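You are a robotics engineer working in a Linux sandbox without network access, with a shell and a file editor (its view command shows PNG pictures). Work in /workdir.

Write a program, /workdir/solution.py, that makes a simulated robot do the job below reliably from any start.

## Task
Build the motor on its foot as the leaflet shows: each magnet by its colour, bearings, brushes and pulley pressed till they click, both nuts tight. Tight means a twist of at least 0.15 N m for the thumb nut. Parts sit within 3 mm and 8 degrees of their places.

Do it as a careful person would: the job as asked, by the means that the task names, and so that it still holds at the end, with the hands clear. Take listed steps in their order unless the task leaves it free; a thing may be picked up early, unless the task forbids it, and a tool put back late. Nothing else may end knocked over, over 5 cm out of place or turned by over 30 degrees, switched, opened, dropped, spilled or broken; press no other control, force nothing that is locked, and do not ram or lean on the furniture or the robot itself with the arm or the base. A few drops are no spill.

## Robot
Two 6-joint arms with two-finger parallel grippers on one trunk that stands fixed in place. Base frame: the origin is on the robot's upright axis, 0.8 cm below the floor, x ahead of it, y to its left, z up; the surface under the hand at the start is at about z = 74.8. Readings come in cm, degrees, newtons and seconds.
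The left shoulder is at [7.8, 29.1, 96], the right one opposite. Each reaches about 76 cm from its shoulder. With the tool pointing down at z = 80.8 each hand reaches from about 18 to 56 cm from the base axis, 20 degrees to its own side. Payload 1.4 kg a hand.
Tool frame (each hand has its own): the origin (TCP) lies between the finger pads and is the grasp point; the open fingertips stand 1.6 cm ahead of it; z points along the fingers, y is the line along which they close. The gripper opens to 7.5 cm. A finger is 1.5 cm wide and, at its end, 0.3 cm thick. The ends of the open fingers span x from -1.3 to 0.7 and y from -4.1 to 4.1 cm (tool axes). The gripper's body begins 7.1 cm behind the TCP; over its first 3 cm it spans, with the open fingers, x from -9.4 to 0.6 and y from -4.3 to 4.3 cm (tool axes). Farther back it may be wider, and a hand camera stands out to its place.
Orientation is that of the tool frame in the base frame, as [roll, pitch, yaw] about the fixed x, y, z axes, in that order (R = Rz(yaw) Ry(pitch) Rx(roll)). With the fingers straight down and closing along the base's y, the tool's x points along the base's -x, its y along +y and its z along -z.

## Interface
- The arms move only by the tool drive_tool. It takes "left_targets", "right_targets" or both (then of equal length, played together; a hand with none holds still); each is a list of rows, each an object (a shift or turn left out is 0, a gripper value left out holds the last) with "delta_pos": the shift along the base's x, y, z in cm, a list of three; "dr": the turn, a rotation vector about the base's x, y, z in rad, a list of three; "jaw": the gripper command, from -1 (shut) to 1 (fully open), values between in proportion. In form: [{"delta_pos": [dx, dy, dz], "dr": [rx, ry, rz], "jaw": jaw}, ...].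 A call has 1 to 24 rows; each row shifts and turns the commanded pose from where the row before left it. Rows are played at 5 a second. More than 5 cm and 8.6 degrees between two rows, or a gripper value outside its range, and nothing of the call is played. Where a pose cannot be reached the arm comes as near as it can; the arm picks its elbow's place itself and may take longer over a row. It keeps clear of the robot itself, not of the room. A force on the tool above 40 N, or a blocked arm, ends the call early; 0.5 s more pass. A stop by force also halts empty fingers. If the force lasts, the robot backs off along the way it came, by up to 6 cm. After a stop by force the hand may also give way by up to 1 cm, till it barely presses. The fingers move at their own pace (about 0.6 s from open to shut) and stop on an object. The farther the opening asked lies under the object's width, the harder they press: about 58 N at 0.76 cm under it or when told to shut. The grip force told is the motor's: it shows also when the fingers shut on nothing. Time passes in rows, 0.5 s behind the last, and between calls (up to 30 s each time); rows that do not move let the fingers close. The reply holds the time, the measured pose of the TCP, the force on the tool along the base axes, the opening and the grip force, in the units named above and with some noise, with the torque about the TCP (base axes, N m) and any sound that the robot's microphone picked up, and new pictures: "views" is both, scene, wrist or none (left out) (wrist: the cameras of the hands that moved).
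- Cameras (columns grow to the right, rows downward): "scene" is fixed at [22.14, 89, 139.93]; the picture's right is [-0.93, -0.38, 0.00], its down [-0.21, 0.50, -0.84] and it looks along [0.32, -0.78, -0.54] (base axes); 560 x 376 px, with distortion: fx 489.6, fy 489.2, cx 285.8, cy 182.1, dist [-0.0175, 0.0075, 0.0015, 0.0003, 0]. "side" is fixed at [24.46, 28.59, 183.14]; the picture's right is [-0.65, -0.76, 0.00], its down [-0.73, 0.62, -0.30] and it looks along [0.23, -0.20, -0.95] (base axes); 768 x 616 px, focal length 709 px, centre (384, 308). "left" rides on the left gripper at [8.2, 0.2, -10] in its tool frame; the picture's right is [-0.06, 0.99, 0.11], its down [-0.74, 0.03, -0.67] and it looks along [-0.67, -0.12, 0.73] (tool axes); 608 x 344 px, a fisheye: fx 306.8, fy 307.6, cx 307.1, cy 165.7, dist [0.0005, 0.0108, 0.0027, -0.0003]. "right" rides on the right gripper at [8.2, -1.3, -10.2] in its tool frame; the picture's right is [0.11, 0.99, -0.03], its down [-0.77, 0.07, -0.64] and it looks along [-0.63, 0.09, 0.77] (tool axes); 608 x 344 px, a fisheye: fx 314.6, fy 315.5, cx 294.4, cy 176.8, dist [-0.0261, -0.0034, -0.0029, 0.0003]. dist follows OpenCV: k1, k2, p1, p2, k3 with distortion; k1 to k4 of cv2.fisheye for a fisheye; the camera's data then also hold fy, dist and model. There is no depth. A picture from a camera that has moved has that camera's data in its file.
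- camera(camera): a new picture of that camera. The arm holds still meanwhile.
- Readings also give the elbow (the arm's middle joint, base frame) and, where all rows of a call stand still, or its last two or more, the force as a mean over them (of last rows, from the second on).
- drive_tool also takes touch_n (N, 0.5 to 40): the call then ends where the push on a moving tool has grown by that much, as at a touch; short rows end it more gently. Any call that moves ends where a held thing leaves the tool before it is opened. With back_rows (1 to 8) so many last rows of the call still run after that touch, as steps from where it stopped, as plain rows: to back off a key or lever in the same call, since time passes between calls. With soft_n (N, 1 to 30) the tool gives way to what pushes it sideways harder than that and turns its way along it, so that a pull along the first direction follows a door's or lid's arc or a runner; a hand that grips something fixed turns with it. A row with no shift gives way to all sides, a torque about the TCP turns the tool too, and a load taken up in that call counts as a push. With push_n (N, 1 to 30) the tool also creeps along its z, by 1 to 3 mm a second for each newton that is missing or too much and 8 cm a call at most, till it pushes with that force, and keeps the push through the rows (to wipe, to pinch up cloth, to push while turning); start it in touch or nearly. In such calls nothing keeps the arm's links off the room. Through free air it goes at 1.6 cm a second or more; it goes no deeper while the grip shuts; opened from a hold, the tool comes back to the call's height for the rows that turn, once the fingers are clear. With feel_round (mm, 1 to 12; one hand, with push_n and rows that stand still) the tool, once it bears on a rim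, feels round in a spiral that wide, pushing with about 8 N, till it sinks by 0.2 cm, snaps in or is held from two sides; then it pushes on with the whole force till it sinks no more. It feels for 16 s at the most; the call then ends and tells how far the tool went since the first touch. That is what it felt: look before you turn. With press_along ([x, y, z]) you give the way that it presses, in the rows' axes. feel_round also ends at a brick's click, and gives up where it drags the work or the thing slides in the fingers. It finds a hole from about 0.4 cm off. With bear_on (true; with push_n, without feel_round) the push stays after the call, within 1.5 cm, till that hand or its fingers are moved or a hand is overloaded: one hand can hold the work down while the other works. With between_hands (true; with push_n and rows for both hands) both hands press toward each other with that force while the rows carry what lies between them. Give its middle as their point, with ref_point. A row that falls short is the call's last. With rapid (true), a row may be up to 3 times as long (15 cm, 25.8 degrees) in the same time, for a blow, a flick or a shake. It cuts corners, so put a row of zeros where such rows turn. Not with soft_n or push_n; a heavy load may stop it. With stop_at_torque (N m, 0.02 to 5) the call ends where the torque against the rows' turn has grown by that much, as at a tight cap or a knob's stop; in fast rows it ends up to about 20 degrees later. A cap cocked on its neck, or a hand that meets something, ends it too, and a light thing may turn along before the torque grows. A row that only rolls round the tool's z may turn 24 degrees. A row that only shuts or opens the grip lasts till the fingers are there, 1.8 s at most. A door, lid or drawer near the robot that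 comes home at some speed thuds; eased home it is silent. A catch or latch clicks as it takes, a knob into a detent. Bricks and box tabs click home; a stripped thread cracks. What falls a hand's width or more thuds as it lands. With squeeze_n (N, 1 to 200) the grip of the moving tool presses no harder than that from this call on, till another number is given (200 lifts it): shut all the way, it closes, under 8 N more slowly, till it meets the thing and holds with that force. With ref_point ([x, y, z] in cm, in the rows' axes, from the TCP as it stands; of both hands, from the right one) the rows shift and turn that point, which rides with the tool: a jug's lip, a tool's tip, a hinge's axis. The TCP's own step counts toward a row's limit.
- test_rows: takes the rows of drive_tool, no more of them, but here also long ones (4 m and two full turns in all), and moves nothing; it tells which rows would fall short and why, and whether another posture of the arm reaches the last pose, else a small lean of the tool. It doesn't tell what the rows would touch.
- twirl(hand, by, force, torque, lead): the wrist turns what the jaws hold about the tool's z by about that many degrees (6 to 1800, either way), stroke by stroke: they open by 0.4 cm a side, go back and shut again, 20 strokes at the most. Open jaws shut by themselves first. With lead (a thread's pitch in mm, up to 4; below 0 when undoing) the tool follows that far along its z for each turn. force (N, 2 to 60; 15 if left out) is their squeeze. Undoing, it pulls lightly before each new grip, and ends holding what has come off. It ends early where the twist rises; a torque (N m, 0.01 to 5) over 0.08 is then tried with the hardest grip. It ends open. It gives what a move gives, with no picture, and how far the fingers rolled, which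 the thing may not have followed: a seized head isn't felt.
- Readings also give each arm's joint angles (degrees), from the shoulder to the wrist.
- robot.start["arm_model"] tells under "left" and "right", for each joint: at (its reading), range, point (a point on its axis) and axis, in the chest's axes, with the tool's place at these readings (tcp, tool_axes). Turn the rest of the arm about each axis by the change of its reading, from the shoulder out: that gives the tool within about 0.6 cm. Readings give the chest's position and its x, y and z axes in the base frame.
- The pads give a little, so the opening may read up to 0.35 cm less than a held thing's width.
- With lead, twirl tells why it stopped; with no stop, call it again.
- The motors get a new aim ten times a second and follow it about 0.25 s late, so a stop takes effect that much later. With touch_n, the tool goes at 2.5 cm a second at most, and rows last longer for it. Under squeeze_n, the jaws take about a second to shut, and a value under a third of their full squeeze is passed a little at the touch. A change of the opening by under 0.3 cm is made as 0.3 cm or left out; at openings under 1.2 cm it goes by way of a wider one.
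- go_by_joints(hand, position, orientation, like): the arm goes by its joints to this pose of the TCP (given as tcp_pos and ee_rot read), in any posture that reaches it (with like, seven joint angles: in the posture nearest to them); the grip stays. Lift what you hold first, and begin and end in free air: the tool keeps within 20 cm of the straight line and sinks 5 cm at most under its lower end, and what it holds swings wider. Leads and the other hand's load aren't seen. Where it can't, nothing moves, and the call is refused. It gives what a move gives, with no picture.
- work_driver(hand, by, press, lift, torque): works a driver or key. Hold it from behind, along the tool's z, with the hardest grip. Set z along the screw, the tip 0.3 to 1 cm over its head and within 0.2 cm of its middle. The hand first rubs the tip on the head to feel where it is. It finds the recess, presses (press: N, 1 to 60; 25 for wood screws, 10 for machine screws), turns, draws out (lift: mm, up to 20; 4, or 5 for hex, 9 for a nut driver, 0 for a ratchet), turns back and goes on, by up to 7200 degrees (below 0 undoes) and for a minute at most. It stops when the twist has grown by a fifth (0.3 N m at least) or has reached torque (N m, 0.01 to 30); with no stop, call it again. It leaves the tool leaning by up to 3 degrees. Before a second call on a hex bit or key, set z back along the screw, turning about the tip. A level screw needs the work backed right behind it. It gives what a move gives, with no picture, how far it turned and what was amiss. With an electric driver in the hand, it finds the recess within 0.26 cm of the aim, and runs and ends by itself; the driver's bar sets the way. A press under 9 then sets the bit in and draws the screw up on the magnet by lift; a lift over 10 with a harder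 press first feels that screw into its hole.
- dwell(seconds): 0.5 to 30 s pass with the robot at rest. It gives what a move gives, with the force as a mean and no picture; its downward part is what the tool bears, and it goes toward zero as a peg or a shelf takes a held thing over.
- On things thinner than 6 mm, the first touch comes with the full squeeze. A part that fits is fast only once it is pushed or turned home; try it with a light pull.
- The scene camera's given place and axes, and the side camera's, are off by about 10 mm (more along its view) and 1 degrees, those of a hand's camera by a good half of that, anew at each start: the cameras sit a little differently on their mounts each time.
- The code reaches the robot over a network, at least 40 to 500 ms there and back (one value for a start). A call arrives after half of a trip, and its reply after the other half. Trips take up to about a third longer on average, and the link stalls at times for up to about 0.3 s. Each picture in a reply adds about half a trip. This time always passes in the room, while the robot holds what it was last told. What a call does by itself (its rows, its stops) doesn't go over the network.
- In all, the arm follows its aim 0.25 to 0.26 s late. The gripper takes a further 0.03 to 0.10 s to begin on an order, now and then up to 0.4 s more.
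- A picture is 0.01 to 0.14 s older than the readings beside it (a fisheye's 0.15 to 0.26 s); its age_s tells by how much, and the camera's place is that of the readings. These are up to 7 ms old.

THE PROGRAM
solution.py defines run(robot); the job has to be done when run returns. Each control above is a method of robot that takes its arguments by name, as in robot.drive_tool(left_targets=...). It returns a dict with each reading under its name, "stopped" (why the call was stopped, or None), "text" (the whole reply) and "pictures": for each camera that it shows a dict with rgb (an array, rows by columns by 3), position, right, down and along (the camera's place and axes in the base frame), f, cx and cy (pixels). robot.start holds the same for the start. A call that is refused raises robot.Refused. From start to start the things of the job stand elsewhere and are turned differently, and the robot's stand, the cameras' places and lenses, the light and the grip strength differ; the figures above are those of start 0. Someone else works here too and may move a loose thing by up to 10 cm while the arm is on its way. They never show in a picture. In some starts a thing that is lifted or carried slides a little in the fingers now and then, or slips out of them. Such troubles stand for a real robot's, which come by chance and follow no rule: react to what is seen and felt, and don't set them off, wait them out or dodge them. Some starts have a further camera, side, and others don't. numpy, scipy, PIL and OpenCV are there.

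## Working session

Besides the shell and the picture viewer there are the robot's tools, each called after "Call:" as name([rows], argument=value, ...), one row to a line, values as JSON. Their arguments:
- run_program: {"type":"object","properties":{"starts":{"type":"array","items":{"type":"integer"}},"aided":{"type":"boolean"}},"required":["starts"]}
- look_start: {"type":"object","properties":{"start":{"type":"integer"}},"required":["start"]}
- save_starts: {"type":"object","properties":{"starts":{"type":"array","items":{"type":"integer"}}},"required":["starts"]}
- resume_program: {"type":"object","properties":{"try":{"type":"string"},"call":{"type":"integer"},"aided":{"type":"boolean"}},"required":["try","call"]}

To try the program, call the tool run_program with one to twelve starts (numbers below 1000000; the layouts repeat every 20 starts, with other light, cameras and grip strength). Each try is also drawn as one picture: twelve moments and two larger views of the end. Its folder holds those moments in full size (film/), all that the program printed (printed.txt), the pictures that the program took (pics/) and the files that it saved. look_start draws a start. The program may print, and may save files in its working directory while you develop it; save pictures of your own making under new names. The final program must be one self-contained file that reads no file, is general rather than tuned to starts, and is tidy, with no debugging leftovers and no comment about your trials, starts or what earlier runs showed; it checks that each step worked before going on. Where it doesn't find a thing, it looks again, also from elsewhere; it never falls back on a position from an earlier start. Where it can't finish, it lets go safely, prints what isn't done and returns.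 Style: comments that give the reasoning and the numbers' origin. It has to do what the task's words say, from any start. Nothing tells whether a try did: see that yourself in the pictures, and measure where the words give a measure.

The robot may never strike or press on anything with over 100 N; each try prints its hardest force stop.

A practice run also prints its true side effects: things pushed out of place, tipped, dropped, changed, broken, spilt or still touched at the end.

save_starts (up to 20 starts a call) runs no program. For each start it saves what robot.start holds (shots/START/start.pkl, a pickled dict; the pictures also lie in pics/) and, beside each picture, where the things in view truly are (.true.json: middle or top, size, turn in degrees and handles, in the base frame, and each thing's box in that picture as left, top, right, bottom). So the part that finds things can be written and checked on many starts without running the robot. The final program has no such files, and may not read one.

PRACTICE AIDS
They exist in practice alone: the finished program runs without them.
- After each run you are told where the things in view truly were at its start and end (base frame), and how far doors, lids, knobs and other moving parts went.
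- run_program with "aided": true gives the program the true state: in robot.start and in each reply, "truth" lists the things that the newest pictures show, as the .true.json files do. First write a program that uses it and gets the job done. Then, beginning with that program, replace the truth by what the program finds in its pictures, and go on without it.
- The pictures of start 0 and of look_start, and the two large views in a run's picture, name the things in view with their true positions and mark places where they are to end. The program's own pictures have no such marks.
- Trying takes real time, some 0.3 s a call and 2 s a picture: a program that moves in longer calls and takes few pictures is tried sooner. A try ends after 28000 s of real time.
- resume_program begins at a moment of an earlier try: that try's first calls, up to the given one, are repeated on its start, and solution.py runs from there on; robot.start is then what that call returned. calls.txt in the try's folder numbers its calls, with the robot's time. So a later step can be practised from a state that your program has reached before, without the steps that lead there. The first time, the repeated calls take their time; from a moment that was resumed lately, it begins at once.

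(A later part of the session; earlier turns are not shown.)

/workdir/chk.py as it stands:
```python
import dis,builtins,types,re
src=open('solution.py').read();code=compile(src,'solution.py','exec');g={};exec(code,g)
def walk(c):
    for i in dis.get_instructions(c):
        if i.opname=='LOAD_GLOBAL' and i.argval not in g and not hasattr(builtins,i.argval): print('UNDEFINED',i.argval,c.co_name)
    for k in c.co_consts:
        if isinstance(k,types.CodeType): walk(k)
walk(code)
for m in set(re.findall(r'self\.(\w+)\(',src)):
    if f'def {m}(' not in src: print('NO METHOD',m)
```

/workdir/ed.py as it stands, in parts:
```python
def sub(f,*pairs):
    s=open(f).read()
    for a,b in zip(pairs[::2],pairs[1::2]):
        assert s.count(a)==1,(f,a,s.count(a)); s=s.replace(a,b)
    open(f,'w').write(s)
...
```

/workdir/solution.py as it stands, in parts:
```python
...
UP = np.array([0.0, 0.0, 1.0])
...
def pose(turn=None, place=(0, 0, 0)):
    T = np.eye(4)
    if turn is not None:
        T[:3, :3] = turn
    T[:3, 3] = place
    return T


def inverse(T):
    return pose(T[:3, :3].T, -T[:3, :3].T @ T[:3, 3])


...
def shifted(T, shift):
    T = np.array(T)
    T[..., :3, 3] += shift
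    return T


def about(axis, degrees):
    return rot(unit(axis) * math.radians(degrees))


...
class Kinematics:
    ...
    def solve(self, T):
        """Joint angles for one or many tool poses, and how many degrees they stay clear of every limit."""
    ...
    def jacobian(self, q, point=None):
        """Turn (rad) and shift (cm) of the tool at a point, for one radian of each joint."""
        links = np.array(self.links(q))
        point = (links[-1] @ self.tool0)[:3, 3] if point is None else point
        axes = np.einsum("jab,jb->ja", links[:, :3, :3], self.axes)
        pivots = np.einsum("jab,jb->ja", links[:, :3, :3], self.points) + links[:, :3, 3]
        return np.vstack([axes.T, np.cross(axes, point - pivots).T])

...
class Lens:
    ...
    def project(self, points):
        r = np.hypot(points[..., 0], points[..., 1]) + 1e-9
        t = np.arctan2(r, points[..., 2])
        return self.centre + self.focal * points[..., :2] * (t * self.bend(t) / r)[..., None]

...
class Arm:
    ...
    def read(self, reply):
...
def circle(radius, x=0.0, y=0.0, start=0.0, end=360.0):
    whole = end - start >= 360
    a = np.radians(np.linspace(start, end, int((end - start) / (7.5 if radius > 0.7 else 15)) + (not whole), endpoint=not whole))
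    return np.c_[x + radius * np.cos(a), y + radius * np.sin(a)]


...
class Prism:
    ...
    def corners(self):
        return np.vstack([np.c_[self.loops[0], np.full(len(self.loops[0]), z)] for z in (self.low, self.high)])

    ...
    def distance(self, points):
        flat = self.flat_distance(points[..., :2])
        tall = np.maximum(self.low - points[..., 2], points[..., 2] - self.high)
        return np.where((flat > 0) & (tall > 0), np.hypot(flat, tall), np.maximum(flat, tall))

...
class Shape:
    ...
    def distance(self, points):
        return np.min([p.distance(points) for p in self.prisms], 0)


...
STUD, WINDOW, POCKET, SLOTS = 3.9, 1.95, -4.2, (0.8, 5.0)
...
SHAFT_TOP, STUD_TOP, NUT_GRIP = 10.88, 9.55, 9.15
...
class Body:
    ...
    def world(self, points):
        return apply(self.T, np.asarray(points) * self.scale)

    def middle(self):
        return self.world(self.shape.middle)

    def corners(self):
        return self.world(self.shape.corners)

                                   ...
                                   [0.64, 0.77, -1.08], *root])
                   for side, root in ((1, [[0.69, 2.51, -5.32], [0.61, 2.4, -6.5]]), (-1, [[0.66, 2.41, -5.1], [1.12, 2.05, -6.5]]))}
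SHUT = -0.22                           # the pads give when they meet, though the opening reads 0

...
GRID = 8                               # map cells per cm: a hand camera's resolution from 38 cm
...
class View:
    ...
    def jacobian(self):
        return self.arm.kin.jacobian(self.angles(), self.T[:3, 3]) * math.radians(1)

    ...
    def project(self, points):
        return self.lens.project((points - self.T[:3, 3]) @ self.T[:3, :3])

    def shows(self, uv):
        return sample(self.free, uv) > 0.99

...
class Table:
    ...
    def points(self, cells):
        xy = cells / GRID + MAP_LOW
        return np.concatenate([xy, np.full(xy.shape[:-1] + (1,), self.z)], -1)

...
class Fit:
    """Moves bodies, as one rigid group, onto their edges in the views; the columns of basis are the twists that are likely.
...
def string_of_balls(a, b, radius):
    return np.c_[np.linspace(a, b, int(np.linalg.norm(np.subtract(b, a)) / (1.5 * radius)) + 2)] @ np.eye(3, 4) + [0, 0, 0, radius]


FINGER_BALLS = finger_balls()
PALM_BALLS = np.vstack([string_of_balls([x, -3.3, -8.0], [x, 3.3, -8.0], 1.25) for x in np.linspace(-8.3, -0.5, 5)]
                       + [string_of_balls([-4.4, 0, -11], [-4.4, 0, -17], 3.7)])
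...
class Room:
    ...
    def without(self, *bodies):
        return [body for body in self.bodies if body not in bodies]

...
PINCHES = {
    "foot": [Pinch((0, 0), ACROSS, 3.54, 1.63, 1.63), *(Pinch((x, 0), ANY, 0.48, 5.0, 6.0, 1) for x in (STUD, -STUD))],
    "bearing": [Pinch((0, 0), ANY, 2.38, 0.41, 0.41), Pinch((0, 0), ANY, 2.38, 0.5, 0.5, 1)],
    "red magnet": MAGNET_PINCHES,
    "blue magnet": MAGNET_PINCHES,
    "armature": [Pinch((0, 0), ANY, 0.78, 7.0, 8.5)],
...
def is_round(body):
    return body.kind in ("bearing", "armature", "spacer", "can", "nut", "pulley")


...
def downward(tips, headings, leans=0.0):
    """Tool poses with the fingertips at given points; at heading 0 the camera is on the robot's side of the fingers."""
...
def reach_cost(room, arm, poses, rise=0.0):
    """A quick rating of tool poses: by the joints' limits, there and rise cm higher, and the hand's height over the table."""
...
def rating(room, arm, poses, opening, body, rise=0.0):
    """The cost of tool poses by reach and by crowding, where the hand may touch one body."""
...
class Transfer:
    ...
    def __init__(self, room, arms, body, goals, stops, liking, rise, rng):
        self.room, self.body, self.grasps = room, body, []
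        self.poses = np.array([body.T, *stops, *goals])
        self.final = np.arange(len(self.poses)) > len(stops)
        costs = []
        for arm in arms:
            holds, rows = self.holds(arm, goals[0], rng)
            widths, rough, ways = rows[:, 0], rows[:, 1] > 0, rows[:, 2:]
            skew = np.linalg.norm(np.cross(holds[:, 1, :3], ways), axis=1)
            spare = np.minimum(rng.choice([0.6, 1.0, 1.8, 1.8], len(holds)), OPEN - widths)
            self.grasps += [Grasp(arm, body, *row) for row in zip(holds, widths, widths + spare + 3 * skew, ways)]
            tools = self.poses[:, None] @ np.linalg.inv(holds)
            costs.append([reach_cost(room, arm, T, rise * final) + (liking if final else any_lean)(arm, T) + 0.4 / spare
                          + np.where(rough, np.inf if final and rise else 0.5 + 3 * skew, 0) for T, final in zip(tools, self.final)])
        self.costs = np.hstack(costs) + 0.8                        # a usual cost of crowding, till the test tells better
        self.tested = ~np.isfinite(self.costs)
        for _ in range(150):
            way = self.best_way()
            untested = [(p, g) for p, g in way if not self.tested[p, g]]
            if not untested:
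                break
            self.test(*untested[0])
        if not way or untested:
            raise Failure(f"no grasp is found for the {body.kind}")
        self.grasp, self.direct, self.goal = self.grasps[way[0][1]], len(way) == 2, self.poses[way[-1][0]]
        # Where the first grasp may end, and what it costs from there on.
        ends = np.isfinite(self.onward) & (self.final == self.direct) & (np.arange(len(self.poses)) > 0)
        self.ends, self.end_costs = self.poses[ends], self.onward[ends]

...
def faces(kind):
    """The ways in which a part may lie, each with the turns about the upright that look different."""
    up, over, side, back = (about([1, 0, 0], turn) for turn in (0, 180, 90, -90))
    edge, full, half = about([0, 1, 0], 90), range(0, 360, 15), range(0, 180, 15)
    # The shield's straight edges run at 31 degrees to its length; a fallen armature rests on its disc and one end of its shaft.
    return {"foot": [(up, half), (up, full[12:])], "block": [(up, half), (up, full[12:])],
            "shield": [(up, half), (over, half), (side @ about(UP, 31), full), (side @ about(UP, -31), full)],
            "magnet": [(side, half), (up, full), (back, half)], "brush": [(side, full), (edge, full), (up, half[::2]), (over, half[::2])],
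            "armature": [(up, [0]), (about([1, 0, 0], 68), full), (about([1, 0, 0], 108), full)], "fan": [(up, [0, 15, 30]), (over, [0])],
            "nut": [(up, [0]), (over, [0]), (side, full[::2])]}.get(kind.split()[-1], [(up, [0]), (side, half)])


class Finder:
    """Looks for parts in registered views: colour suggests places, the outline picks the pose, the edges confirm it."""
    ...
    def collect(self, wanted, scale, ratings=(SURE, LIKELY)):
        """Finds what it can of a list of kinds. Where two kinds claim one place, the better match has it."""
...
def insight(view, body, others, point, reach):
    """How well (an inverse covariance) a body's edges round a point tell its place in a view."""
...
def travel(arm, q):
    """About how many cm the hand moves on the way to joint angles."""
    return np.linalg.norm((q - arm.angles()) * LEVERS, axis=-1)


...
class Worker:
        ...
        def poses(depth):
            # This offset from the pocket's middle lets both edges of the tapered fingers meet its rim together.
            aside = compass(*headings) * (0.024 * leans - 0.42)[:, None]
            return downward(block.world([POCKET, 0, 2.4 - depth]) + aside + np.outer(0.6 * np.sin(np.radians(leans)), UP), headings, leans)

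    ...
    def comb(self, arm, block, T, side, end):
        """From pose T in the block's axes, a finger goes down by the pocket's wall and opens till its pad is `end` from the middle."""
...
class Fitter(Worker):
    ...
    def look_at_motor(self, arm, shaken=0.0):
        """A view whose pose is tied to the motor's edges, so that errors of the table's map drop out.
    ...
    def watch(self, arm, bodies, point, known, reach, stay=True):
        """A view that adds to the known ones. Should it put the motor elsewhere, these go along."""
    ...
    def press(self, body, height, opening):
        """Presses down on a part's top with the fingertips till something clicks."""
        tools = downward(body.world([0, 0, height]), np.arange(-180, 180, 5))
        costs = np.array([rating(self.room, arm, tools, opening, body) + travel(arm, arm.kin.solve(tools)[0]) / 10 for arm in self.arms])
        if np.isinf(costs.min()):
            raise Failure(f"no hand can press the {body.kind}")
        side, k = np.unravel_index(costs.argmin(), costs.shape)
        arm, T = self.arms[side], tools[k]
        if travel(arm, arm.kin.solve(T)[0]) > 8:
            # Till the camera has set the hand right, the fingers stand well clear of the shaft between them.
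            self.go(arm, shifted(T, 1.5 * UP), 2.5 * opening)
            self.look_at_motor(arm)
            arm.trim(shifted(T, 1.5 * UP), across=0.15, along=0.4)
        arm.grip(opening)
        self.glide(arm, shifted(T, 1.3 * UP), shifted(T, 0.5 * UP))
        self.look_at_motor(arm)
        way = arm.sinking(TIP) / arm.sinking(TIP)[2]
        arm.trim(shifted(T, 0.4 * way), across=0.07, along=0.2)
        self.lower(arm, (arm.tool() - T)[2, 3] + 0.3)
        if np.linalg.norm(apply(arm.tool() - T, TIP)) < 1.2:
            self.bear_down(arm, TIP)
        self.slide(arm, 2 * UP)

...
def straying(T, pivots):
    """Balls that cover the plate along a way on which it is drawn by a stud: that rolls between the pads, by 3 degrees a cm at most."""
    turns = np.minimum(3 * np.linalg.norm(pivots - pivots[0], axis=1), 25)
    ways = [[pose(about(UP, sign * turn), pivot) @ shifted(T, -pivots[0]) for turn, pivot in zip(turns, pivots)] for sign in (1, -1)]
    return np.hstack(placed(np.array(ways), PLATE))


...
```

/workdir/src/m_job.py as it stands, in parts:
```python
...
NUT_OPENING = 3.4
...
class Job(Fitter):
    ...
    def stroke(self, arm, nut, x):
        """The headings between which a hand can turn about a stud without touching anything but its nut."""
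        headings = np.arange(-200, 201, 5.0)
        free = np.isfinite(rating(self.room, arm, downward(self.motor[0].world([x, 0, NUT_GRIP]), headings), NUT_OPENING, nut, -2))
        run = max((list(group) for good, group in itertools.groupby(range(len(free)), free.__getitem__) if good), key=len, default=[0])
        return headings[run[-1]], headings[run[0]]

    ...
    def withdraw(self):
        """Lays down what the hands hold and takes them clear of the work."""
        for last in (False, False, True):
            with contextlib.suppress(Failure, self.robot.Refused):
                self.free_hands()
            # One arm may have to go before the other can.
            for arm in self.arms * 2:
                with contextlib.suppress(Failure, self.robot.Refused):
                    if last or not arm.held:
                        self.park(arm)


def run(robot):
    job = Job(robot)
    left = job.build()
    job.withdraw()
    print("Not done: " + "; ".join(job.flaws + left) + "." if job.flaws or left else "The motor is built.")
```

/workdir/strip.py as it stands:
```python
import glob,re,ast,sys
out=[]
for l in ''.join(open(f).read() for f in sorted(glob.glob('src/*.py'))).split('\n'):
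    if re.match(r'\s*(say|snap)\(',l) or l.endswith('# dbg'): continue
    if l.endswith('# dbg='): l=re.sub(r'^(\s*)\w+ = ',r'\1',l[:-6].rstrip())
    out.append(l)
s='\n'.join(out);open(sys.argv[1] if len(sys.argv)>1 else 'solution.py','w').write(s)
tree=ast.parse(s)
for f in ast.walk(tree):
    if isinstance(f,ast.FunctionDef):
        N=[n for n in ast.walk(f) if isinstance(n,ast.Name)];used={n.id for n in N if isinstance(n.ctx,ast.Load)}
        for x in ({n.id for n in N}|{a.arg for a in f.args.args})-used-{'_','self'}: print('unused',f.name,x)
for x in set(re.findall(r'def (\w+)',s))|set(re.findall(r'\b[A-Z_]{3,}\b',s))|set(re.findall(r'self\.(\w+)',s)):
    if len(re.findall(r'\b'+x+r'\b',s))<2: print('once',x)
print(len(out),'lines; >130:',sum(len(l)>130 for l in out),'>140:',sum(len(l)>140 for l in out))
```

```bash
cd /workdir && cat > t_.py <<'EOF'
R={
('b_view',36):'''        # Beyond the lens's circle the picture is black but for the sensor's grain (under 22); 6 pixels allow for its soft rim.''',
('d_shapes',235):'''                   for side, root in ((1, [[0.69, 2.51, -5.32], [0.61, 2.4, -6.5]]),
                                      (-1, [[0.66, 2.41, -5.1], [1.12, 2.05, -6.5]]))}''',
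('e_table',110):'''        """Each camera has its own colour cast. From 30 to 62 cm ahead it mostly sees table, so the median is the table's."""''',
('e_table',219):'''                # The hand is 2 to 6 degrees but only millimetres off its reading, so most of the offset is in the wrist.''',
('f_fit',26):'''        moves = self.view.project(self.points[:, None] + 0.01 * np.eye(3)) - self.uv[:, None]
        shift = (moves * self.normal[:, None]).sum(2) / 0.01''',
('f_fit',64):'''    growths = [p.jacobian(pivot)[:, 3:] @ (pivot - p.view.T[:3, 3]) * zoom for p in profiles]
    Js = [np.c_[J, np.outer(growth, own)] for J, growth, own in zip(Js, growths, np.eye(count))]''',
('g_room',17):'''    count = int(np.linalg.norm(np.subtract(b, a)) / (1.5 * radius)) + 2
    return np.c_[np.linspace(a, b, count), np.full(count, radius)]''',
('g_room',34):'''    bracket = string_of_balls([0, 0, -12.5], camera, 1.0)
    return np.vstack([FINGER_BALLS, FINGER_BALLS * [1, -1, 1, 1], PALM_BALLS, bracket, [*camera, 1.8]])''',
('g_room',74):'''        outside, inside = (cv2.distanceTransform(mask, cv2.DIST_L2, 5) for mask in (1 - unseen, unseen))
        self.open = (outside - inside) / GRID + 0.5''',
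('h_grasp',205):'''                          + np.where(rough, np.inf if final and rise else 0.5 + 3 * skew, 0)
                          for T, final in zip(tools, self.final)])''',
('h_grasp',225):'''        reached = np.flatnonzero(np.isfinite(reach_cost(self.room, arm, poses)))
        chosen = rng.permutation(reached)[:200 + 100 * len(PINCHES[body.kind])]''',
('h_grasp',229):'''        holds = np.vstack([np.linalg.inv(poses[chosen]) @ body.T, np.linalg.inv(late_poses) @ goal])
        return holds, np.vstack([rows[chosen], late_rows])''',
('i_find',40):'''            "magnet": [(side, half), (up, full), (back, half)], "fan": [(up, [0, 15, 30]), (over, [0])],
            "brush": [(side, full), (edge, full), (up, half[::2]), (over, half[::2])],''',
('i_find',41):'''            "armature": [(up, [0]), (about([1, 0, 0], 68), full), (about([1, 0, 0], 108), full)],''',
('i_find',74):'''                pixels = (1.25 * radius + 0.3) * view.lens.focal[0] / np.linalg.norm(offset)
                cv2.circle(free, tuple(map(int, uv)), int(pixels), 0, -1)''',
('i_find',98):'''        far = np.linalg.norm(self.cells - view.T[:3, 3], axis=-1) / 45     # from 45 cm on, the smallest part is under 10 pixels
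        return pixels, self.free[view][pixels] / (1 + far ** 6).astype(np.float32)''',
('i_find',108):'''                    corners = view.project(body.world(prism.corners())).round().astype(np.int32)
                    cv2.fillConvexPoly(mask, cv2.convexHull(corners), 1)''',
('i_find',116):'''        total = sum(maps[channel][pixels] * weight for maps, (pixels, weight) in zip(self.maps, votes))
        return total / (sum(weight for _, weight in votes) + 0.1) / 255''',
('i_find',119):'''        """The cells of things wider than any part that may still be unknown: the leaflet, and the room round the table."""''',
('i_find',161):'''            present = np.unique(channels)[:, None, None]
            within, beyond = (maps[(present, *pixels)].max(0, initial=0) for pixels in (own, round_about))''',
('i_find',203):'''        # A true part shows a third of its edges or more. Its plain underside has few to miss, so that has to fit better.''',
('i_watch',59):'''        after = [H + insight(view, body, room.bodies, point, reach) for body, H in zip(bodies, before)]
        variance = sum(np.trace(np.linalg.inv(H)) for H in after)''',
('j_hands',55):'''            # The ranges hold for the readings. The wrist stops 3 degrees short of their ends; every margin has half of that.''',
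('j_hands',95):'''        known = self.room.without(body, *riders)
        found = views and Finder(self.room, views, known, body.middle()).collect([body.kind], self.scale)''',
('j_hands',113):'''        """Looks for what is missing: first the foot, which tells the kit's size, then the block, which may hold parts."""''',
('j_hands',143):'''        """Looks for missing parts where they were last seen, in the block, all over the table, and where their colour shows."""''',
('j_hands',240):'''            raised = np.outer(0.6 * np.sin(np.radians(leans)), UP)
            return downward(block.world([POCKET, 0, 2.4 - depth]) + aside + raised, headings, leans)''',
('j_hands',244):'''        too_far = (body.middle() - block.world([POCKET, 0, 0])) @ self.sweep_way
        self.sweep_extra = np.clip(self.sweep_extra - 0.8 * too_far, -0.5, 0.3)''',
('j_hands',272):'''            end = halves[k] + thickness - self.sweep_extra
            return self.comb(arm, block, inverse(block.T) @ combs[k], np.sign(offsets[k]), end)''',
('j_hands',295):'''        """From pose T in the block's axes, a finger goes down by the pocket's wall and opens to `end` cm from its middle."""''',
('j_hands',314):'''        """Draws a thing nearer by its far edge: shut and rolled on its side, a hand reaches 6 cm farther than it pinches."""''',
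('j_hands',319):'''        section = section[body.distance(body.middle() + section) < 0.05]
        edge = max(section, key=lambda point: point @ (out + 1.5 * UP), default=0 * UP)''',
('j_hands',438):'''        others = self.room.without(body)
        room = np.min([other.distance(spots + 0.5 * UP) - 0.4 * np.ptp(other.corners()[:, 2]) for other in others], 0)''',
('j_hands',500):'''                body.T = pose(block.T[:3, :3], body.T[:3, 3])      # its slot tells its turn better than its small cap does''',
('k_fitter',13):'''        others = self.room.without(*self.motor)
        return Fit(copies, [view], np.linalg.cholesky(doubt), others, rounds=3 - view.sure, search=not view.sure, zoom=0.0)''',
('k_fitter',190):'''        costs = np.array([rating(self.room, arm, tools, opening, body) + travel(arm, arm.kin.solve(tools)[0]) / 10
                          for arm in self.arms])''',
('k_fitter',233):'''                view = self.watch(each, [body], body.middle(), views, body.shape.radius) if fresh else self.look_at_motor(each)
                views.append(view)''',
('k_fitter',240):'''            askew = math.degrees(np.linalg.norm(miss[:2] if is_round(body) else miss[:3]))
            if fit.support > 0.2 and np.linalg.norm(miss[3:]) < 0.3 and askew < 8:''',
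('l_drag',40):'''    """Balls that cover the plate as it is drawn by a stud, which rolls between the pads by 3 degrees a cm at most."""''',
('l_drag',42):'''    ways = [[pose(about(UP, sign * turn), pivot) @ shifted(T, -pivots[0]) for turn, pivot in zip(turns, pivots)]
            for sign in (1, -1)]''',
('m_job',196):'''        tools = downward(self.motor[0].world([x, 0, NUT_GRIP]), headings)
        free = np.isfinite(rating(self.room, arm, tools, NUT_OPENING, nut, -2))''',
('m_job',197):'''        runs = [list(group) for good, group in itertools.groupby(range(len(free)), free.__getitem__) if good]
        longest = max(runs, key=len, default=[0])''',
}
for f in {k[0] for k in R}:
    L=open(f'src/{f}.py').read().split('\n')
    for (g,n),t in R.items():
        if g==f: assert len(L[n-1])>130,(g,n);L[n-1]=t
    open(f'src/{f}.py','w').write('\n'.join(L))
from ed import *
sub('src/m_job.py','headings[run[-1]], headings[run[0]]','headings[longest[-1]], headings[longest[0]]')
EOF
python3 t_.py && python3 strip.py | tail -1 && python3 chk.py; grep -n "say\|snap(\|time\.\|traceback\| tr(\|print(" solution.py | head; cat /tmp/t2.py
```

```text
3150 lines; >130: 0 >140: 0
768:    """The grain on a piece of the map, with weights that say where it is known."""
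3110:                print(f"Trouble: {trouble}.")
3149:    print("Not done: " + "; ".join(job.flaws + left) + "." if job.flaws or left else "The motor is built.")
import sys;sys.path.insert(0,'/workdir')
from off import *
import off
off.say=lambda *a:0
for s in SURVEYED:
    w,V,T=surveyed(s,False)
    w.room=Room(w.table);w.motor=[];w.last_seen=[];w.scale=None
    t=time.time();w.take_stock(V)
    old=[Body(*b) for b in pickle.load(open(f'/tmp/found{s}.pkl','rb'))]
    d=[(b.kind,min([np.linalg.norm(b.middle()-o.middle())+abs(b.T[2,2]-o.T[2,2])+(b.kind in('block','foot'))*(1-b.T[:3,0]@o.T[:3,0]) for o in old if o.kind==b.kind],default=99)) for b in w.room.bodies]
    print(s,w.missing(),[(k,round(float(x),1)) for k,x in d if x>.4],'%.2f'%min(b.merit for b in w.room.bodies),'%.0fs'%(time.time()-t),flush=True)
```

```bash
cd /workdir && export OMP_NUM_THREADS=1 && python3 - <<'EOF'
s=open('src/m_job.py').read().replace('contextlib.suppress(Failure, self.robot.Refused)','contextlib.suppress(Exception)')
s=s.replace('"""Lays down what the hands hold and takes them clear of the work."""','"""Lays down what the hands hold and takes them clear of the work; no trouble with one move may prevent the others."""')
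open('src/m_job.py','w').write(s)
EOF
sed -i 's/w.last_seen=\[\]/w.last_seen={}/' /tmp/t2.py; (python3 /tmp/t2.py > /tmp/t2.txt 2>&1 &); echo 'RES={};LAST=99;TRIES=1' > /tmp/cfg1.py; sh mk.sh exp/aid.py exp/full.py /tmp/cfg1.py; sh mkall.sh 12; cat /tmp/t2.txt
```

```text
S12: OUTLOOKS 1 right [35.51 -0.01 75.72] [ 51. 54. 66. 63. 92. -39.] [-0. 1. 0.06]|GAVE UP tightening the nuts|drag 5.5 [40.74 8.4 ] [35.5 0. ] -0 w 3.3 ['nut', 'fan'] 3s|make room red magnet ['armature']|make room blue magnet ['can']|FAILURE the nut doesn't come tight ['tighten_nuts', 'tn', 'turn_nut']| #2708
0 [] [] 0.50 30s
1 [] [] 0.49 30s
2 [] [] 0.55 28s
3 [] [] 0.57 26s
4 [] [] 0.60 23s
5 [] [] 0.46 53s
```

```bash
cd /workdir && sleep 280; cat /tmp/t2.txt | tail -11; python3 strip.py | tail -1; python3 chk.py; cp solution.py /tmp/final_v1.py
```

```text
4 [] [] 0.60 23s
5 [] [] 0.46 53s
6 [] [] 0.42 56s
7 [] [] 0.58 21s
8 [] [] 0.53 27s
9 [] [] 0.54 30s
10 [] [] 0.56 19s
11 [] [] 0.49 32s
12 [] [] 0.51 26s
13 [] [] 0.54 34s
14 [] [] 0.55 27s
3150 lines; >130: 0 >140: 0
```

Call:
run_program(starts=[82,83,87,89,90,92,93,97,98,99])

```text
start 82: the program ran to its end; ended at 2695 s after 1790 calls; force stops 0; side effects: none; picture: runs/038_start82/film.png
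truly, at the start (base frame, cm): motor foot middle [53.7, -5.9, 79.5], turned -179.0 degrees; copper armature middle [40.4, -13.0, 80.2], turned 43.0 degrees; brass spacer middle [61.8, 38.8, 75.1], turned -130.0 degrees; steel motor can middle [50.1, 30.0, 77.8], turned -7.0 degrees; end shield middle [37.4, 12.6, 75.4], turned -119.0 degrees; cooling fan middle [57.0, -36.5, 75.7], turned 17.0 degrees; ball bearing middle [44.5, -20.9, 75.1], turned -28.0 degrees; red magnet middle [54.3, 5.4, 76.9], turned -69.0 degrees; blue magnet middle [45.7, 18.9, 75.5], turned -139.0 degrees; ball bearing middle [30.7, -30.2, 75.1], turned 3.0 degrees; yellow carbon brush middle [61.1, -23.4, 77.0], turned 129.0 degrees; yellow carbon brush middle [63.8, -26.7, 77.0], turned -44.0 degrees; thumb nut middle [42.1, -4.2, 75.4], turned -98.0 degrees; thumb nut middle [62.6, -39.7, 75.4], turned 180.0 degrees; black pulley middle [43.8, 34.2, 75.4], turned 142.0 degrees; scrap tray middle [50.7, 64.0, 76.0], turned -83.0 degrees
truly, at the end (base frame, cm): motor foot middle [34.9, 5.4, 79.5], turned 176.0 degrees; copper armature middle [34.9, 5.4, 82.0], turned 33.0 degrees; brass spacer middle [34.9, 5.4, 82.1], turned -152.0 degrees; steel motor can middle [34.9, 5.4, 79.5], turned -54.0 degrees; end shield middle [34.9, 5.4, 83.2], turned 175.0 degrees; cooling fan middle [34.8, 5.4, 85.2], turned 89.0 degrees; ball bearing middle [34.9, 5.4, 76.9], turned -17.0 degrees; red magnet middle [35.0, 7.1, 78.6], turned 177.0 degrees; blue magnet middle [34.8, 3.7, 78.6], turned 176.0 degrees; ball bearing middle [34.9, 5.4, 83.8], turned -46.0 degrees; yellow carbon brush middle [35.0, 7.4, 83.2], turned 174.0 degrees; yellow carbon brush middle [34.7, 3.5, 83.2], turned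 -5.0 degrees; thumb nut middle [31.0, 5.7, 84.0], turned 131.0 degrees; thumb nut middle [38.8, 5.1, 84.0], turned 61.0 degrees; black pulley middle [34.9, 5.4, 87.0], turned 72.0 degrees; scrap tray middle [50.7, 64.0, 76.0], turned -83.0 degrees
Trouble: the blue magnet didn't stay where it was set down.
The motor is built.

start 83: the program ran to its end; ended at 3101 s after 1865 calls; force stops 0; side effects: none; picture: runs/038_start83/film.png
truly, at the start (base frame, cm): motor foot middle [55.5, 13.9, 78.1], turned 25.0 degrees; copper armature middle [33.5, 7.1, 78.8], turned -161.0 degrees; brass spacer middle [29.7, -10.0, 73.7], turned -18.0 degrees; steel motor can middle [54.4, 27.1, 76.4], turned 11.0 degrees; end shield middle [59.4, 39.5, 74.0], turned 115.0 degrees; cooling fan middle [28.9, 21.4, 74.3], turned 28.0 degrees; ball bearing middle [48.3, 1.3, 73.7], turned -177.0 degrees; red magnet middle [39.5, 54.6, 74.1], turned -147.0 degrees; blue magnet middle [47.9, 35.1, 74.1], turned 89.0 degrees; ball bearing middle [39.1, 1.2, 73.7], turned 139.0 degrees; yellow carbon brush middle [43.6, 5.7, 73.7], turned 41.0 degrees; yellow carbon brush middle [70.6, -3.0, 75.6], turned 109.0 degrees; thumb nut middle [41.9, 29.1, 74.0], turned 87.0 degrees; thumb nut middle [57.6, -5.5, 74.0], turned -80.0 degrees; black pulley middle [40.5, 35.3, 74.0], turned -28.0 degrees
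truly, at the end (base frame, cm): motor foot middle [36.0, 0.5, 78.1], turned -3.0 degrees; copper armature middle [35.9, 0.5, 80.6], turned 120.0 degrees; brass spacer middle [36.0, 0.5, 80.6], turned 9.0 degrees; steel motor can middle [36.0, 0.5, 78.0], turned -87.0 degrees; end shield middle [35.9, 0.5, 81.8], turned 177.0 degrees; cooling fan middle [35.9, 0.5, 83.7], turned 50.0 degrees; ball bearing middle [36.0, 0.5, 75.4], turned 129.0 degrees; red magnet middle [35.9, -1.2, 77.1], turned -3.0 degrees; blue magnet middle [36.0, 2.3, 77.1], turned -1.0 degrees; ball bearing middle [35.9, 0.5, 82.3], turned -168.0 degrees; yellow carbon brush middle [36.0, 2.5, 81.8], turned -3.0 degrees; yellow carbon brush middle [35.8, -1.4, 81.8], turned 176.0 degrees; thumb nut middle [32.0, 0.7, 82.6], turned -147.0 degrees; thumb nut middle [39.9, 0.3, 82.6], turned 139.0 degrees; black pulley middle [35.9, 0.5, 85.5], turned -70.0 degrees
Trouble: the brush isn't where it was.
Trouble: the blue magnet didn't stay where it was set down.
The motor is built.

start 87: the program ran to its end; ended at 4112 s after 2158 calls; force stops 0; side effects: none; picture: runs/038_start87/film.png
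truly, at the start (base frame, cm): motor foot middle [55.1, 3.9, 79.8], turned -88.0 degrees; copper armature middle [41.6, -9.3, 80.5], turned -23.0 degrees; brass spacer middle [62.2, -31.9, 75.2], turned 116.0 degrees; steel motor can middle [65.8, 26.6, 78.0], turned 66.0 degrees; end shield middle [50.9, 36.0, 75.4], turned -89.0 degrees; cooling fan middle [42.5, 18.0, 75.8], turned 3.0 degrees; ball bearing middle [30.3, -7.2, 75.2], turned 132.0 degrees; red magnet middle [37.4, 8.5, 75.6], turned 113.0 degrees; blue magnet middle [43.6, -28.4, 75.6], turned -111.0 degrees; ball bearing middle [37.2, -22.1, 75.2], turned -65.0 degrees; yellow carbon brush middle [56.8, -7.3, 75.2], turned -147.0 degrees; yellow carbon brush middle [58.0, -24.4, 77.1], turned 85.0 degrees; thumb nut middle [55.3, 18.6, 75.4], turned -46.0 degrees; thumb nut middle [46.8, -10.8, 75.4], turned -88.0 degrees; black pulley middle [42.8, 30.7, 75.5], turned 118.0 degrees
truly, at the end (base frame, cm): motor foot middle [33.6, 1.3, 79.8], turned 11.0 degrees; copper armature middle [33.5, 1.3, 82.4], turned 8.0 degrees; brass spacer middle [33.5, 1.3, 82.4], turned 149.0 degrees; steel motor can middle [33.5, 1.3, 79.7], turned -23.0 degrees; end shield middle [33.5, 1.2, 83.7], turned -170.0 degrees; cooling fan middle [33.5, 1.3, 85.7], turned 17.0 degrees; ball bearing middle [33.6, 1.3, 77.0], turned 176.0 degrees; blue magnet middle [33.2, 3.1, 78.8], turned 11.0 degrees; ball bearing middle [33.5, 1.2, 84.2], turned -46.0 degrees; yellow carbon brush middle [33.9, -0.8, 83.6], turned -169.0 degrees; yellow carbon brush middle [33.2, 3.3, 83.6], turned -174.0 degrees; thumb nut middle [29.5, 0.6, 84.5], turned -153.0 degrees; thumb nut middle [37.6, 2.1, 84.5], turned -153.0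 degrees; black pulley middle [33.5, 1.3, 87.6], turned 83.0 degrees; parts block middle [58.4, -19.2, 76.0], turned -95.0 degrees
Trouble: the red magnet slipped out.
Trouble: the red magnet slipped out.
Trouble: the blue magnet slipped out.
Trouble: the blue magnet slipped out.
The motor is built.

start 89: the program ran to its end; ended at 2695 s after 1676 calls; force stops 1, the hardest at 40 N; side effects: none; picture: runs/038_start89/film.png
truly, at the start (base frame, cm): motor foot middle [57.9, -2.9, 79.4], turned -100.0 degrees; copper armature middle [37.4, -7.2, 80.0], turned 141.0 degrees; brass spacer middle [49.2, -2.0, 75.3], turned 154.0 degrees; steel motor can middle [62.2, 23.7, 77.8], turned -85.0 degrees; end shield middle [57.8, 11.6, 75.5], turned 100.0 degrees; cooling fan middle [30.7, 15.3, 75.9], turned -74.0 degrees; ball bearing middle [47.9, -16.7, 75.3], turned 92.0 degrees; red magnet middle [47.0, 6.8, 75.6], turned -148.0 degrees; blue magnet middle [67.0, 6.5, 75.6], turned 111.0 degrees; ball bearing middle [42.4, -23.0, 75.3], turned 51.0 degrees; yellow carbon brush middle [57.4, -23.0, 75.3], turned -110.0 degrees; yellow carbon brush middle [70.5, -19.1, 75.3], turned -34.0 degrees; thumb nut middle [46.5, -32.6, 75.5], turned 143.0 degrees; thumb nut middle [51.2, -31.3, 75.5], turned 46.0 degrees; black pulley middle [50.6, 19.4, 75.6], turned -134.0 degrees; parts block middle [64.0, -20.5, 76.1], turned -86.0 degrees
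truly, at the end (base frame, cm): motor foot middle [33.6, 8.6, 79.4], turned -28.0 degrees; copper armature middle [33.6, 8.6, 81.7], turned 154.0 degrees; brass spacer middle [33.6, 8.6, 81.8], turned 106.0 degrees; steel motor can middle [33.6, 8.6, 79.3], turned -132.0 degrees; end shield middle [33.6, 8.6, 82.9], turned 152.0 degrees; cooling fan middle [33.6, 8.6, 84.7], turned -153.0 degrees; ball bearing middle [33.6, 8.6, 76.9], turned 35.0 degrees; red magnet middle [32.9, 7.2, 78.5], turned -27.0 degrees; blue magnet middle [34.4, 10.1, 78.5], turned -28.0 degrees; ball bearing middle [33.6, 8.6, 83.4], turned 51.0 degrees; yellow carbon brush middle [32.7, 6.9, 82.8], turned 153.0 degrees; yellow carbon brush middle [34.5, 10.2, 82.8], turned -28.0 degrees; thumb nut middle [36.9, 6.9, 83.6], turned -157.0 degrees; thumb nut middle [30.4, 10.4, 83.6], turned 42.0 degrees; black pulley middle [33.6, 8.6, 86.3], turned 137.0 degrees; parts block middle [64.0, -20.5, 76.1], turned -86.0 degrees
Trouble: the arms are in each other's way.
The motor is built.

start 90: the program ran to its end; ended at 2726 s after 1746 calls; force stops 0; side effects: none; picture: runs/038_start90/film.png
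truly, at the start (base frame, cm): motor foot middle [50.3, 16.5, 78.8], turned -154.0 degrees; copper armature middle [42.0, -7.0, 79.5], turned 178.0 degrees; brass spacer middle [64.0, 24.6, 74.4], turned -23.0 degrees; steel motor can middle [52.1, 40.1, 77.1], turned 51.0 degrees; end shield middle [31.4, 38.2, 74.6], turned 120.0 degrees; cooling fan middle [32.7, 25.8, 75.0], turned 23.0 degrees; ball bearing middle [37.9, 11.4, 74.4], turned 112.0 degrees; red magnet middle [43.4, 63.9, 74.7], turned -34.0 degrees; blue magnet middle [53.0, 32.6, 74.7], turned 81.0 degrees; ball bearing middle [55.2, 6.5, 74.4], turned -177.0 degrees; yellow carbon brush middle [68.6, 19.4, 74.4], turned -63.0 degrees; yellow carbon brush middle [68.1, 9.9, 74.4], turned -68.0 degrees; thumb nut middle [48.0, -0.5, 74.6], turned -148.0 degrees; thumb nut middle [59.2, -11.3, 74.6], turned 105.0 degrees; black pulley middle [61.5, 57.6, 74.7], turned 4.0 degrees
truly, at the end (base frame, cm): motor foot middle [33.3, 2.9, 78.8], turned 175.0 degrees; copper armature middle [33.3, 2.9, 81.4], turned -167.0 degrees; brass spacer middle [33.3, 3.0, 81.4], turned -89.0 degrees; steel motor can middle [33.3, 2.9, 78.7], turned -7.0 degrees; end shield middle [33.3, 3.0, 82.6], turned 175.0 degrees; cooling fan middle [33.3, 3.0, 84.6], turned 45.0 degrees; ball bearing middle [33.3, 3.0, 83.1], turned 167.0 degrees; red magnet middle [33.5, 4.7, 77.8], turned 175.0 degrees; blue magnet middle [33.2, 1.2, 77.8], turned 174.0 degrees; ball bearing middle [33.3, 2.9, 76.1], turned 179.0 degrees; yellow carbon brush middle [33.5, 4.9, 82.6], turned -5.0 degrees; yellow carbon brush middle [33.1, 1.0, 82.6], turned 174.0 degrees; thumb nut middle [29.3, 3.3, 83.4], turned -148.0 degrees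; thumb nut middle [37.3, 2.6, 83.4], turned -68.0 degrees; black pulley middle [33.3, 2.9, 86.4], turned 36.0 degrees
Trouble: the arms are in each other's way.
The motor is built.

start 92: the program ran to its end; ended at 2714 s after 1775 calls; force stops 0; side effects: none; picture: runs/038_start92/film.png
truly, at the start (base frame, cm): motor foot middle [62.0, 12.2, 78.1], turned -15.0 degrees; copper armature middle [48.2, -7.1, 78.7], turned -7.0 degrees; brass spacer middle [33.2, 22.8, 74.0], turned -59.0 degrees; steel motor can middle [51.3, 36.7, 76.5], turned -94.0 degrees; end shield middle [42.6, 24.3, 74.3], turned -167.0 degrees; cooling fan middle [50.7, 2.4, 74.6], turned 53.0 degrees; ball bearing middle [54.3, -17.4, 74.0], turned 156.0 degrees; red magnet middle [57.0, 0.6, 74.4], turned -17.0 degrees; blue magnet middle [68.2, 30.1, 74.4], turned 62.0 degrees; ball bearing middle [48.4, -22.0, 74.0], turned -19.0 degrees; yellow carbon brush middle [63.0, -8.0, 74.6], turned 72.0 degrees; yellow carbon brush middle [65.0, -16.8, 75.7], turned 100.0 degrees; thumb nut middle [44.6, 14.2, 74.3], turned -162.0 degrees; thumb nut middle [37.3, 37.2, 74.3], turned -146.0 degrees; black pulley middle [39.7, -12.2, 74.3], turned -104.0 degrees
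truly, at the end (base frame, cm): motor foot middle [35.9, 1.2, 78.1], turned -1.0 degrees; copper armature middle [35.9, 1.1, 80.4], turned 21.0 degrees; brass spacer middle [35.9, 1.2, 80.4], turned -140.0 degrees; steel motor can middle [35.9, 1.1, 78.0], turned 175.0 degrees; end shield middle [35.9, 1.1, 81.5], turned 179.0 degrees; cooling fan middle [35.9, 1.1, 83.3], turned 146.0 degrees; red magnet middle [35.9, -0.4, 77.2], turned 1.0 degrees; blue magnet middle [36.0, 2.8, 77.2], turned -1.0 degrees; ball bearing middle [35.9, 1.1, 82.0], turned 21.0 degrees; yellow carbon brush middle [35.9, -0.7, 81.5], turned 179.0 degrees; yellow carbon brush middle [36.0, 2.9, 81.5], turned 178.0 degrees; thumb nut middle [39.6, 1.1, 82.2], turned -138.0 degrees; thumb nut middle [32.3, 1.2, 82.2], turned -26.0 degrees; black pulley middle [35.9, 1.1, 84.9], turned -22.0 degrees
Trouble: the red magnet can't be set down as it is held.
The motor is built.

start 93: the program ran to its end; ended at 3312 s after 2052 calls; force stops 0; side effects: none; picture: runs/038_start93/film.png
truly, at the start (base frame, cm): motor foot middle [58.5, 15.2, 79.4], turned -10.0 degrees; copper armature middle [51.4, -25.7, 80.1], turned -125.0 degrees; brass spacer middle [37.5, -6.5, 75.2], turned 127.0 degrees; steel motor can middle [39.1, 37.3, 77.8], turned -111.0 degrees; end shield middle [49.8, 37.1, 75.5], turned -66.0 degrees; cooling fan middle [34.7, 49.7, 75.8], turned -88.0 degrees; ball bearing middle [40.1, 13.1, 75.2], turned -13.0 degrees; red magnet middle [60.8, 30.2, 75.6], turned -31.0 degrees; blue magnet middle [39.0, 56.8, 75.6], turned 9.0 degrees; ball bearing middle [42.9, -11.0, 75.2], turned 59.0 degrees; yellow carbon brush middle [63.7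, 3.0, 75.8], turned 172.0 degrees; yellow carbon brush middle [68.1, -10.0, 75.2], turned -28.0 degrees; thumb nut middle [50.7, -6.1, 75.5], turned -105.0 degrees; thumb nut middle [61.8, -18.1, 75.5], turned -91.0 degrees; black pulley middle [41.3, 26.5, 75.5], turned -95.0 degrees
truly, at the end (base frame, cm): motor foot middle [35.1, 2.9, 79.4], turned 1.0 degrees; copper armature middle [35.1, 2.9, 81.8], turned -83.0 degrees; brass spacer middle [35.1, 2.9, 81.9], turned 159.0 degrees; steel motor can middle [35.1, 2.9, 79.4], turned -133.0 degrees; end shield middle [35.1, 2.8, 83.0], turned 1.0 degrees; cooling fan middle [35.1, 2.9, 84.9], turned -174.0 degrees; ball bearing middle [35.1, 2.8, 83.5], turned 23.0 degrees; red magnet middle [35.1, 1.3, 78.5], turned 3.0 degrees; blue magnet middle [35.1, 4.6, 78.5], turned 1.0 degrees; ball bearing middle [35.1, 2.9, 76.9], turned 69.0 degrees; yellow carbon brush middle [35.1, 0.9, 83.0], turned 180.0 degrees; yellow carbon brush middle [35.0, 4.7, 83.0], turned 1.0 degrees; thumb nut middle [38.9, 3.0, 83.8], turned 86.0 degrees; thumb nut middle [31.3, 2.9, 83.8], turned -125.0 degrees; black pulley middle [35.1, 2.9, 86.6], turned -149.0 degrees
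Trouble: the red magnet can't be set down as it is held.
Trouble: the brush can't be brought into a good grasp.
The motor is built.

start 97: the program ran to its end; ended at 2271 s after 1078 calls; force stops 0; side effects: none; picture: runs/038_start97/film.png
truly, at the start (base frame, cm): motor foot middle [53.1, 5.4, 78.0], turned 95.0 degrees; copper armature middle [37.5, 5.4, 78.7], turned 121.0 degrees; brass spacer middle [35.8, -22.9, 73.6], turned 169.0 degrees; steel motor can middle [31.6, 20.0, 76.3], turned 155.0 degrees; end shield middle [67.4, 45.3, 73.9], turned -1.0 degrees; cooling fan middle [52.7, 33.9, 74.2], turned -161.0 degrees; ball bearing middle [42.3, -4.3, 73.6], turned -38.0 degrees; red magnet middle [65.0, 22.2, 74.0], turned 176.0 degrees; blue magnet middle [55.5, 23.8, 74.0], turned -67.0 degrees; ball bearing middle [37.2, 14.1, 73.6], turned -118.0 degrees; yellow carbon brush middle [68.3, -10.0, 73.6], turned -18.0 degrees; yellow carbon brush middle [59.7, -19.1, 75.5], turned 101.0 degrees; thumb nut middle [45.8, -12.6, 73.9], turned 10.0 degrees; thumb nut middle [52.1, -19.2, 73.9], turned 77.0 degrees; black pulley middle [44.7, 27.1, 73.9], turned -70.0 degrees; parts block middle [58.7, -14.2, 74.4], turned -79.0 degrees
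truly, at the end (base frame, cm): motor foot middle [35.9, 1.2, 78.0], turned -179.0 degrees; copper armature middle [39.8, 36.1, 78.7], turned -176.0 degrees; brass spacer middle [35.8, -22.9, 73.6], turned 169.0 degrees; steel motor can middle [31.6, 20.0, 76.3], turned 155.0 degrees; end shield middle [67.4, 45.3, 73.9], turned -1.0 degrees; cooling fan middle [52.7, 33.9, 74.2], turned -161.0 degrees; ball bearing middle [47.2, -35.8, 73.6], turned -69.0 degrees; red magnet middle [35.9, 2.9, 77.0], turned 180.0 degrees; blue magnet middle [34.3, -4.5, 74.5], turned 73.0 degrees; ball bearing middle [35.9, 1.2, 75.3], turned -145.0 degrees; yellow carbon brush middle [68.3, -10.0, 73.6], turned -18.0 degrees; yellow carbon brush middle [59.7, -19.1, 75.5], turned 101.0 degrees; thumb nut middle [45.8, -12.6, 73.9], turned 10.0 degrees; thumb nut middle [52.1, -19.2, 73.9], turned 77.0 degrees; black pulley middle [44.7, 27.1, 73.9], turned -70.0 degrees; parts block middle [58.7, -14.2, 74.4], turned -79.0 degrees
Trouble: the red magnet isn't where it was.
Trouble: the blue magnet slipped out.
Trouble: the blue magnet slipped out.
Trouble: no hand can get at the blue magnet.
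Trouble: no hand can get at the blue magnet.
Trouble: no hand can get at the blue magnet.
Trouble: no hand can get at the blue magnet.
Trouble: no hand can get at the blue magnet.
Trouble: no hand can get at the blue magnet.
Trouble: no hand can get at the blue magnet.
Trouble: no hand can get at the blue magnet.
Trouble: no hand can get at the blue magnet.
Trouble: no hand can get at the blue magnet.
Not done: the blue magnet; the armature; the spacer; the can; the shield; the upper bearing; the first brush; the second brush; the first nut; the second nut; tightening the nuts; the fan; the pulley.

start 98: the program ran to its end; ended at 3277 s after 2059 calls; force stops 0; side effects: none; picture: runs/038_start98/film.png
truly, at the start (base frame, cm): motor foot middle [52.9, 26.3, 79.4], turned 16.0 degrees; copper armature middle [38.0, 4.5, 80.1], turned 159.0 degrees; brass spacer middle [48.9, -1.1, 74.7], turned -6.0 degrees; steel motor can middle [35.1, 29.3, 77.6], turned 137.0 degrees; end shield middle [37.0, 16.8, 75.0], turned -102.0 degrees; cooling fan middle [44.9, 68.3, 75.3], turned 19.0 degrees; ball bearing middle [44.0, 9.0, 74.7], turned 158.0 degrees; red magnet middle [54.1, -15.4, 75.1], turned 76.0 degrees; blue magnet middle [42.7, 48.5, 75.1], turned 96.0 degrees; ball bearing middle [44.0, 21.7, 74.7], turned 112.0 degrees; yellow carbon brush middle [60.9, 14.2, 74.7], turned 10.0 degrees; yellow carbon brush middle [62.8, 10.7, 74.7], turned -58.0 degrees; thumb nut middle [55.9, 35.7, 75.0], turned 119.0 degrees; thumb nut middle [54.1, -2.2, 75.0], turned -25.0 degrees; black pulley middle [46.1, 40.7, 75.0], turned -4.0 degrees; parts block middle [55.3, 10.7, 75.6], turned -76.0 degrees
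truly, at the end (base frame, cm): motor foot middle [36.0, 4.0, 79.4], turned -2.0 degrees; copper armature middle [36.0, 3.9, 82.0], turned 162.0 degrees; brass spacer middle [36.0, 3.9, 82.1], turned 23.0 degrees; steel motor can middle [36.0, 4.0, 79.3], turned -139.0 degrees; end shield middle [36.0, 3.9, 83.3], turned -2.0 degrees; cooling fan middle [36.0, 3.9, 85.4], turned -40.0 degrees; ball bearing middle [36.0, 3.9, 83.9], turned 121.0 degrees; red magnet middle [36.0, 2.1, 78.3], turned -2.0 degrees; blue magnet middle [36.1, 5.8, 78.3], turned -2.0 degrees; ball bearing middle [36.0, 4.0, 76.5], turned -15.0 degrees; yellow carbon brush middle [35.9, 1.8, 83.3], turned 178.0 degrees; yellow carbon brush middle [36.1, 6.0, 83.3], turned -4.0 degrees; thumb nut middle [31.9, 4.1, 84.1], turned 4.0 degrees; thumb nut middle [40.2, 3.8, 84.1], turned -124.0 degrees; black pulley middle [36.0, 3.9, 87.2], turned -72.0 degrees; parts block middle [55.1, 10.7, 75.6], turned -76.0 degrees
Trouble: the arms are in each other's way.
Trouble: the arms are in each other's way.
Trouble: the arms are in each other's way.
Trouble: there is no room to look at the motor.
Trouble: the arms are in each other's way.
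Trouble: there is no room to look at the motor.
Trouble: there is no room to look at the motor.
Trouble: the spacer isn't where it was.
The motor is built.

start 99: the program ran to its end; ended at 3337 s after 1945 calls; force stops 0; side effects: none; picture: runs/038_start99/film.png
truly, at the start (base frame, cm): motor foot middle [57.2, -7.1, 78.3], turned -121.0 degrees; copper armature middle [52.8, -47.3, 79.0], turned -30.0 degrees; brass spacer middle [49.4, -34.0, 73.9], turned 119.0 degrees; steel motor can middle [59.7, 38.6, 76.6], turned 146.0 degrees; end shield middle [54.8, 16.4, 74.2], turned -55.0 degrees; cooling fan middle [37.5, -34.6, 74.5], turned 138.0 degrees; ball bearing middle [47.2, -17.6, 73.9], turned -5.0 degrees; red magnet middle [38.8, 36.8, 74.3], turned 10.0 degrees; blue magnet middle [65.0, 18.0, 74.3], turned 102.0 degrees; ball bearing middle [34.5, -28.4, 73.9], turned -33.0 degrees; yellow carbon brush middle [49.6, -3.6, 73.9], turned 12.0 degrees; yellow carbon brush middle [54.8, -35.3, 75.8], turned 93.0 degrees; thumb nut middle [46.0, -28.9, 74.2], turned -95.0 degrees; thumb nut middle [74.7, 9.3, 74.2], turned 119.0 degrees; black pulley middle [45.2, 7.6, 74.2], turned 44.0 degrees; parts block middle [55.0, -30.4, 74.7], turned -92.0 degrees
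truly, at the end (base frame, cm): motor foot middle [35.4, -3.6, 78.3], turned 178.0 degrees; copper armature middle [35.4, -3.6, 80.7], turned 107.0 degrees; steel motor can middle [35.4, -3.7, 78.2], turned 111.0 degrees; end shield middle [35.4, -3.6, 81.9], turned -2.0 degrees; cooling fan middle [35.4, -3.6, 83.9], turned -147.0 degrees; ball bearing middle [35.4, -3.6, 75.6], turned -51.0 degrees; red magnet middle [35.5, -1.9, 77.3], turned 179.0 degrees; blue magnet middle [35.4, -5.3, 77.3], turned 178.0 degrees; ball bearing middle [35.4, -3.6, 82.5], turned -44.0 degrees; yellow carbon brush middle [35.4, -1.6, 81.9], turned -1.0 degrees; yellow carbon brush middle [35.3, -5.5, 81.9], turned 179.0 degrees; thumb nut middle [31.6, -3.5, 82.7], turned 108.0 degrees; thumb nut middle [39.3, -3.7, 82.7], turned -22.0 degrees; black pulley middle [35.4, -3.6, 85.6], turned 53.0 degrees; parts block middle [55.0, -30.4, 74.7], turned -92.0 degrees
Trouble: the bearing isn't where it was.
Trouble: the red magnet didn't stay where it was set down.
The motor is built.
```

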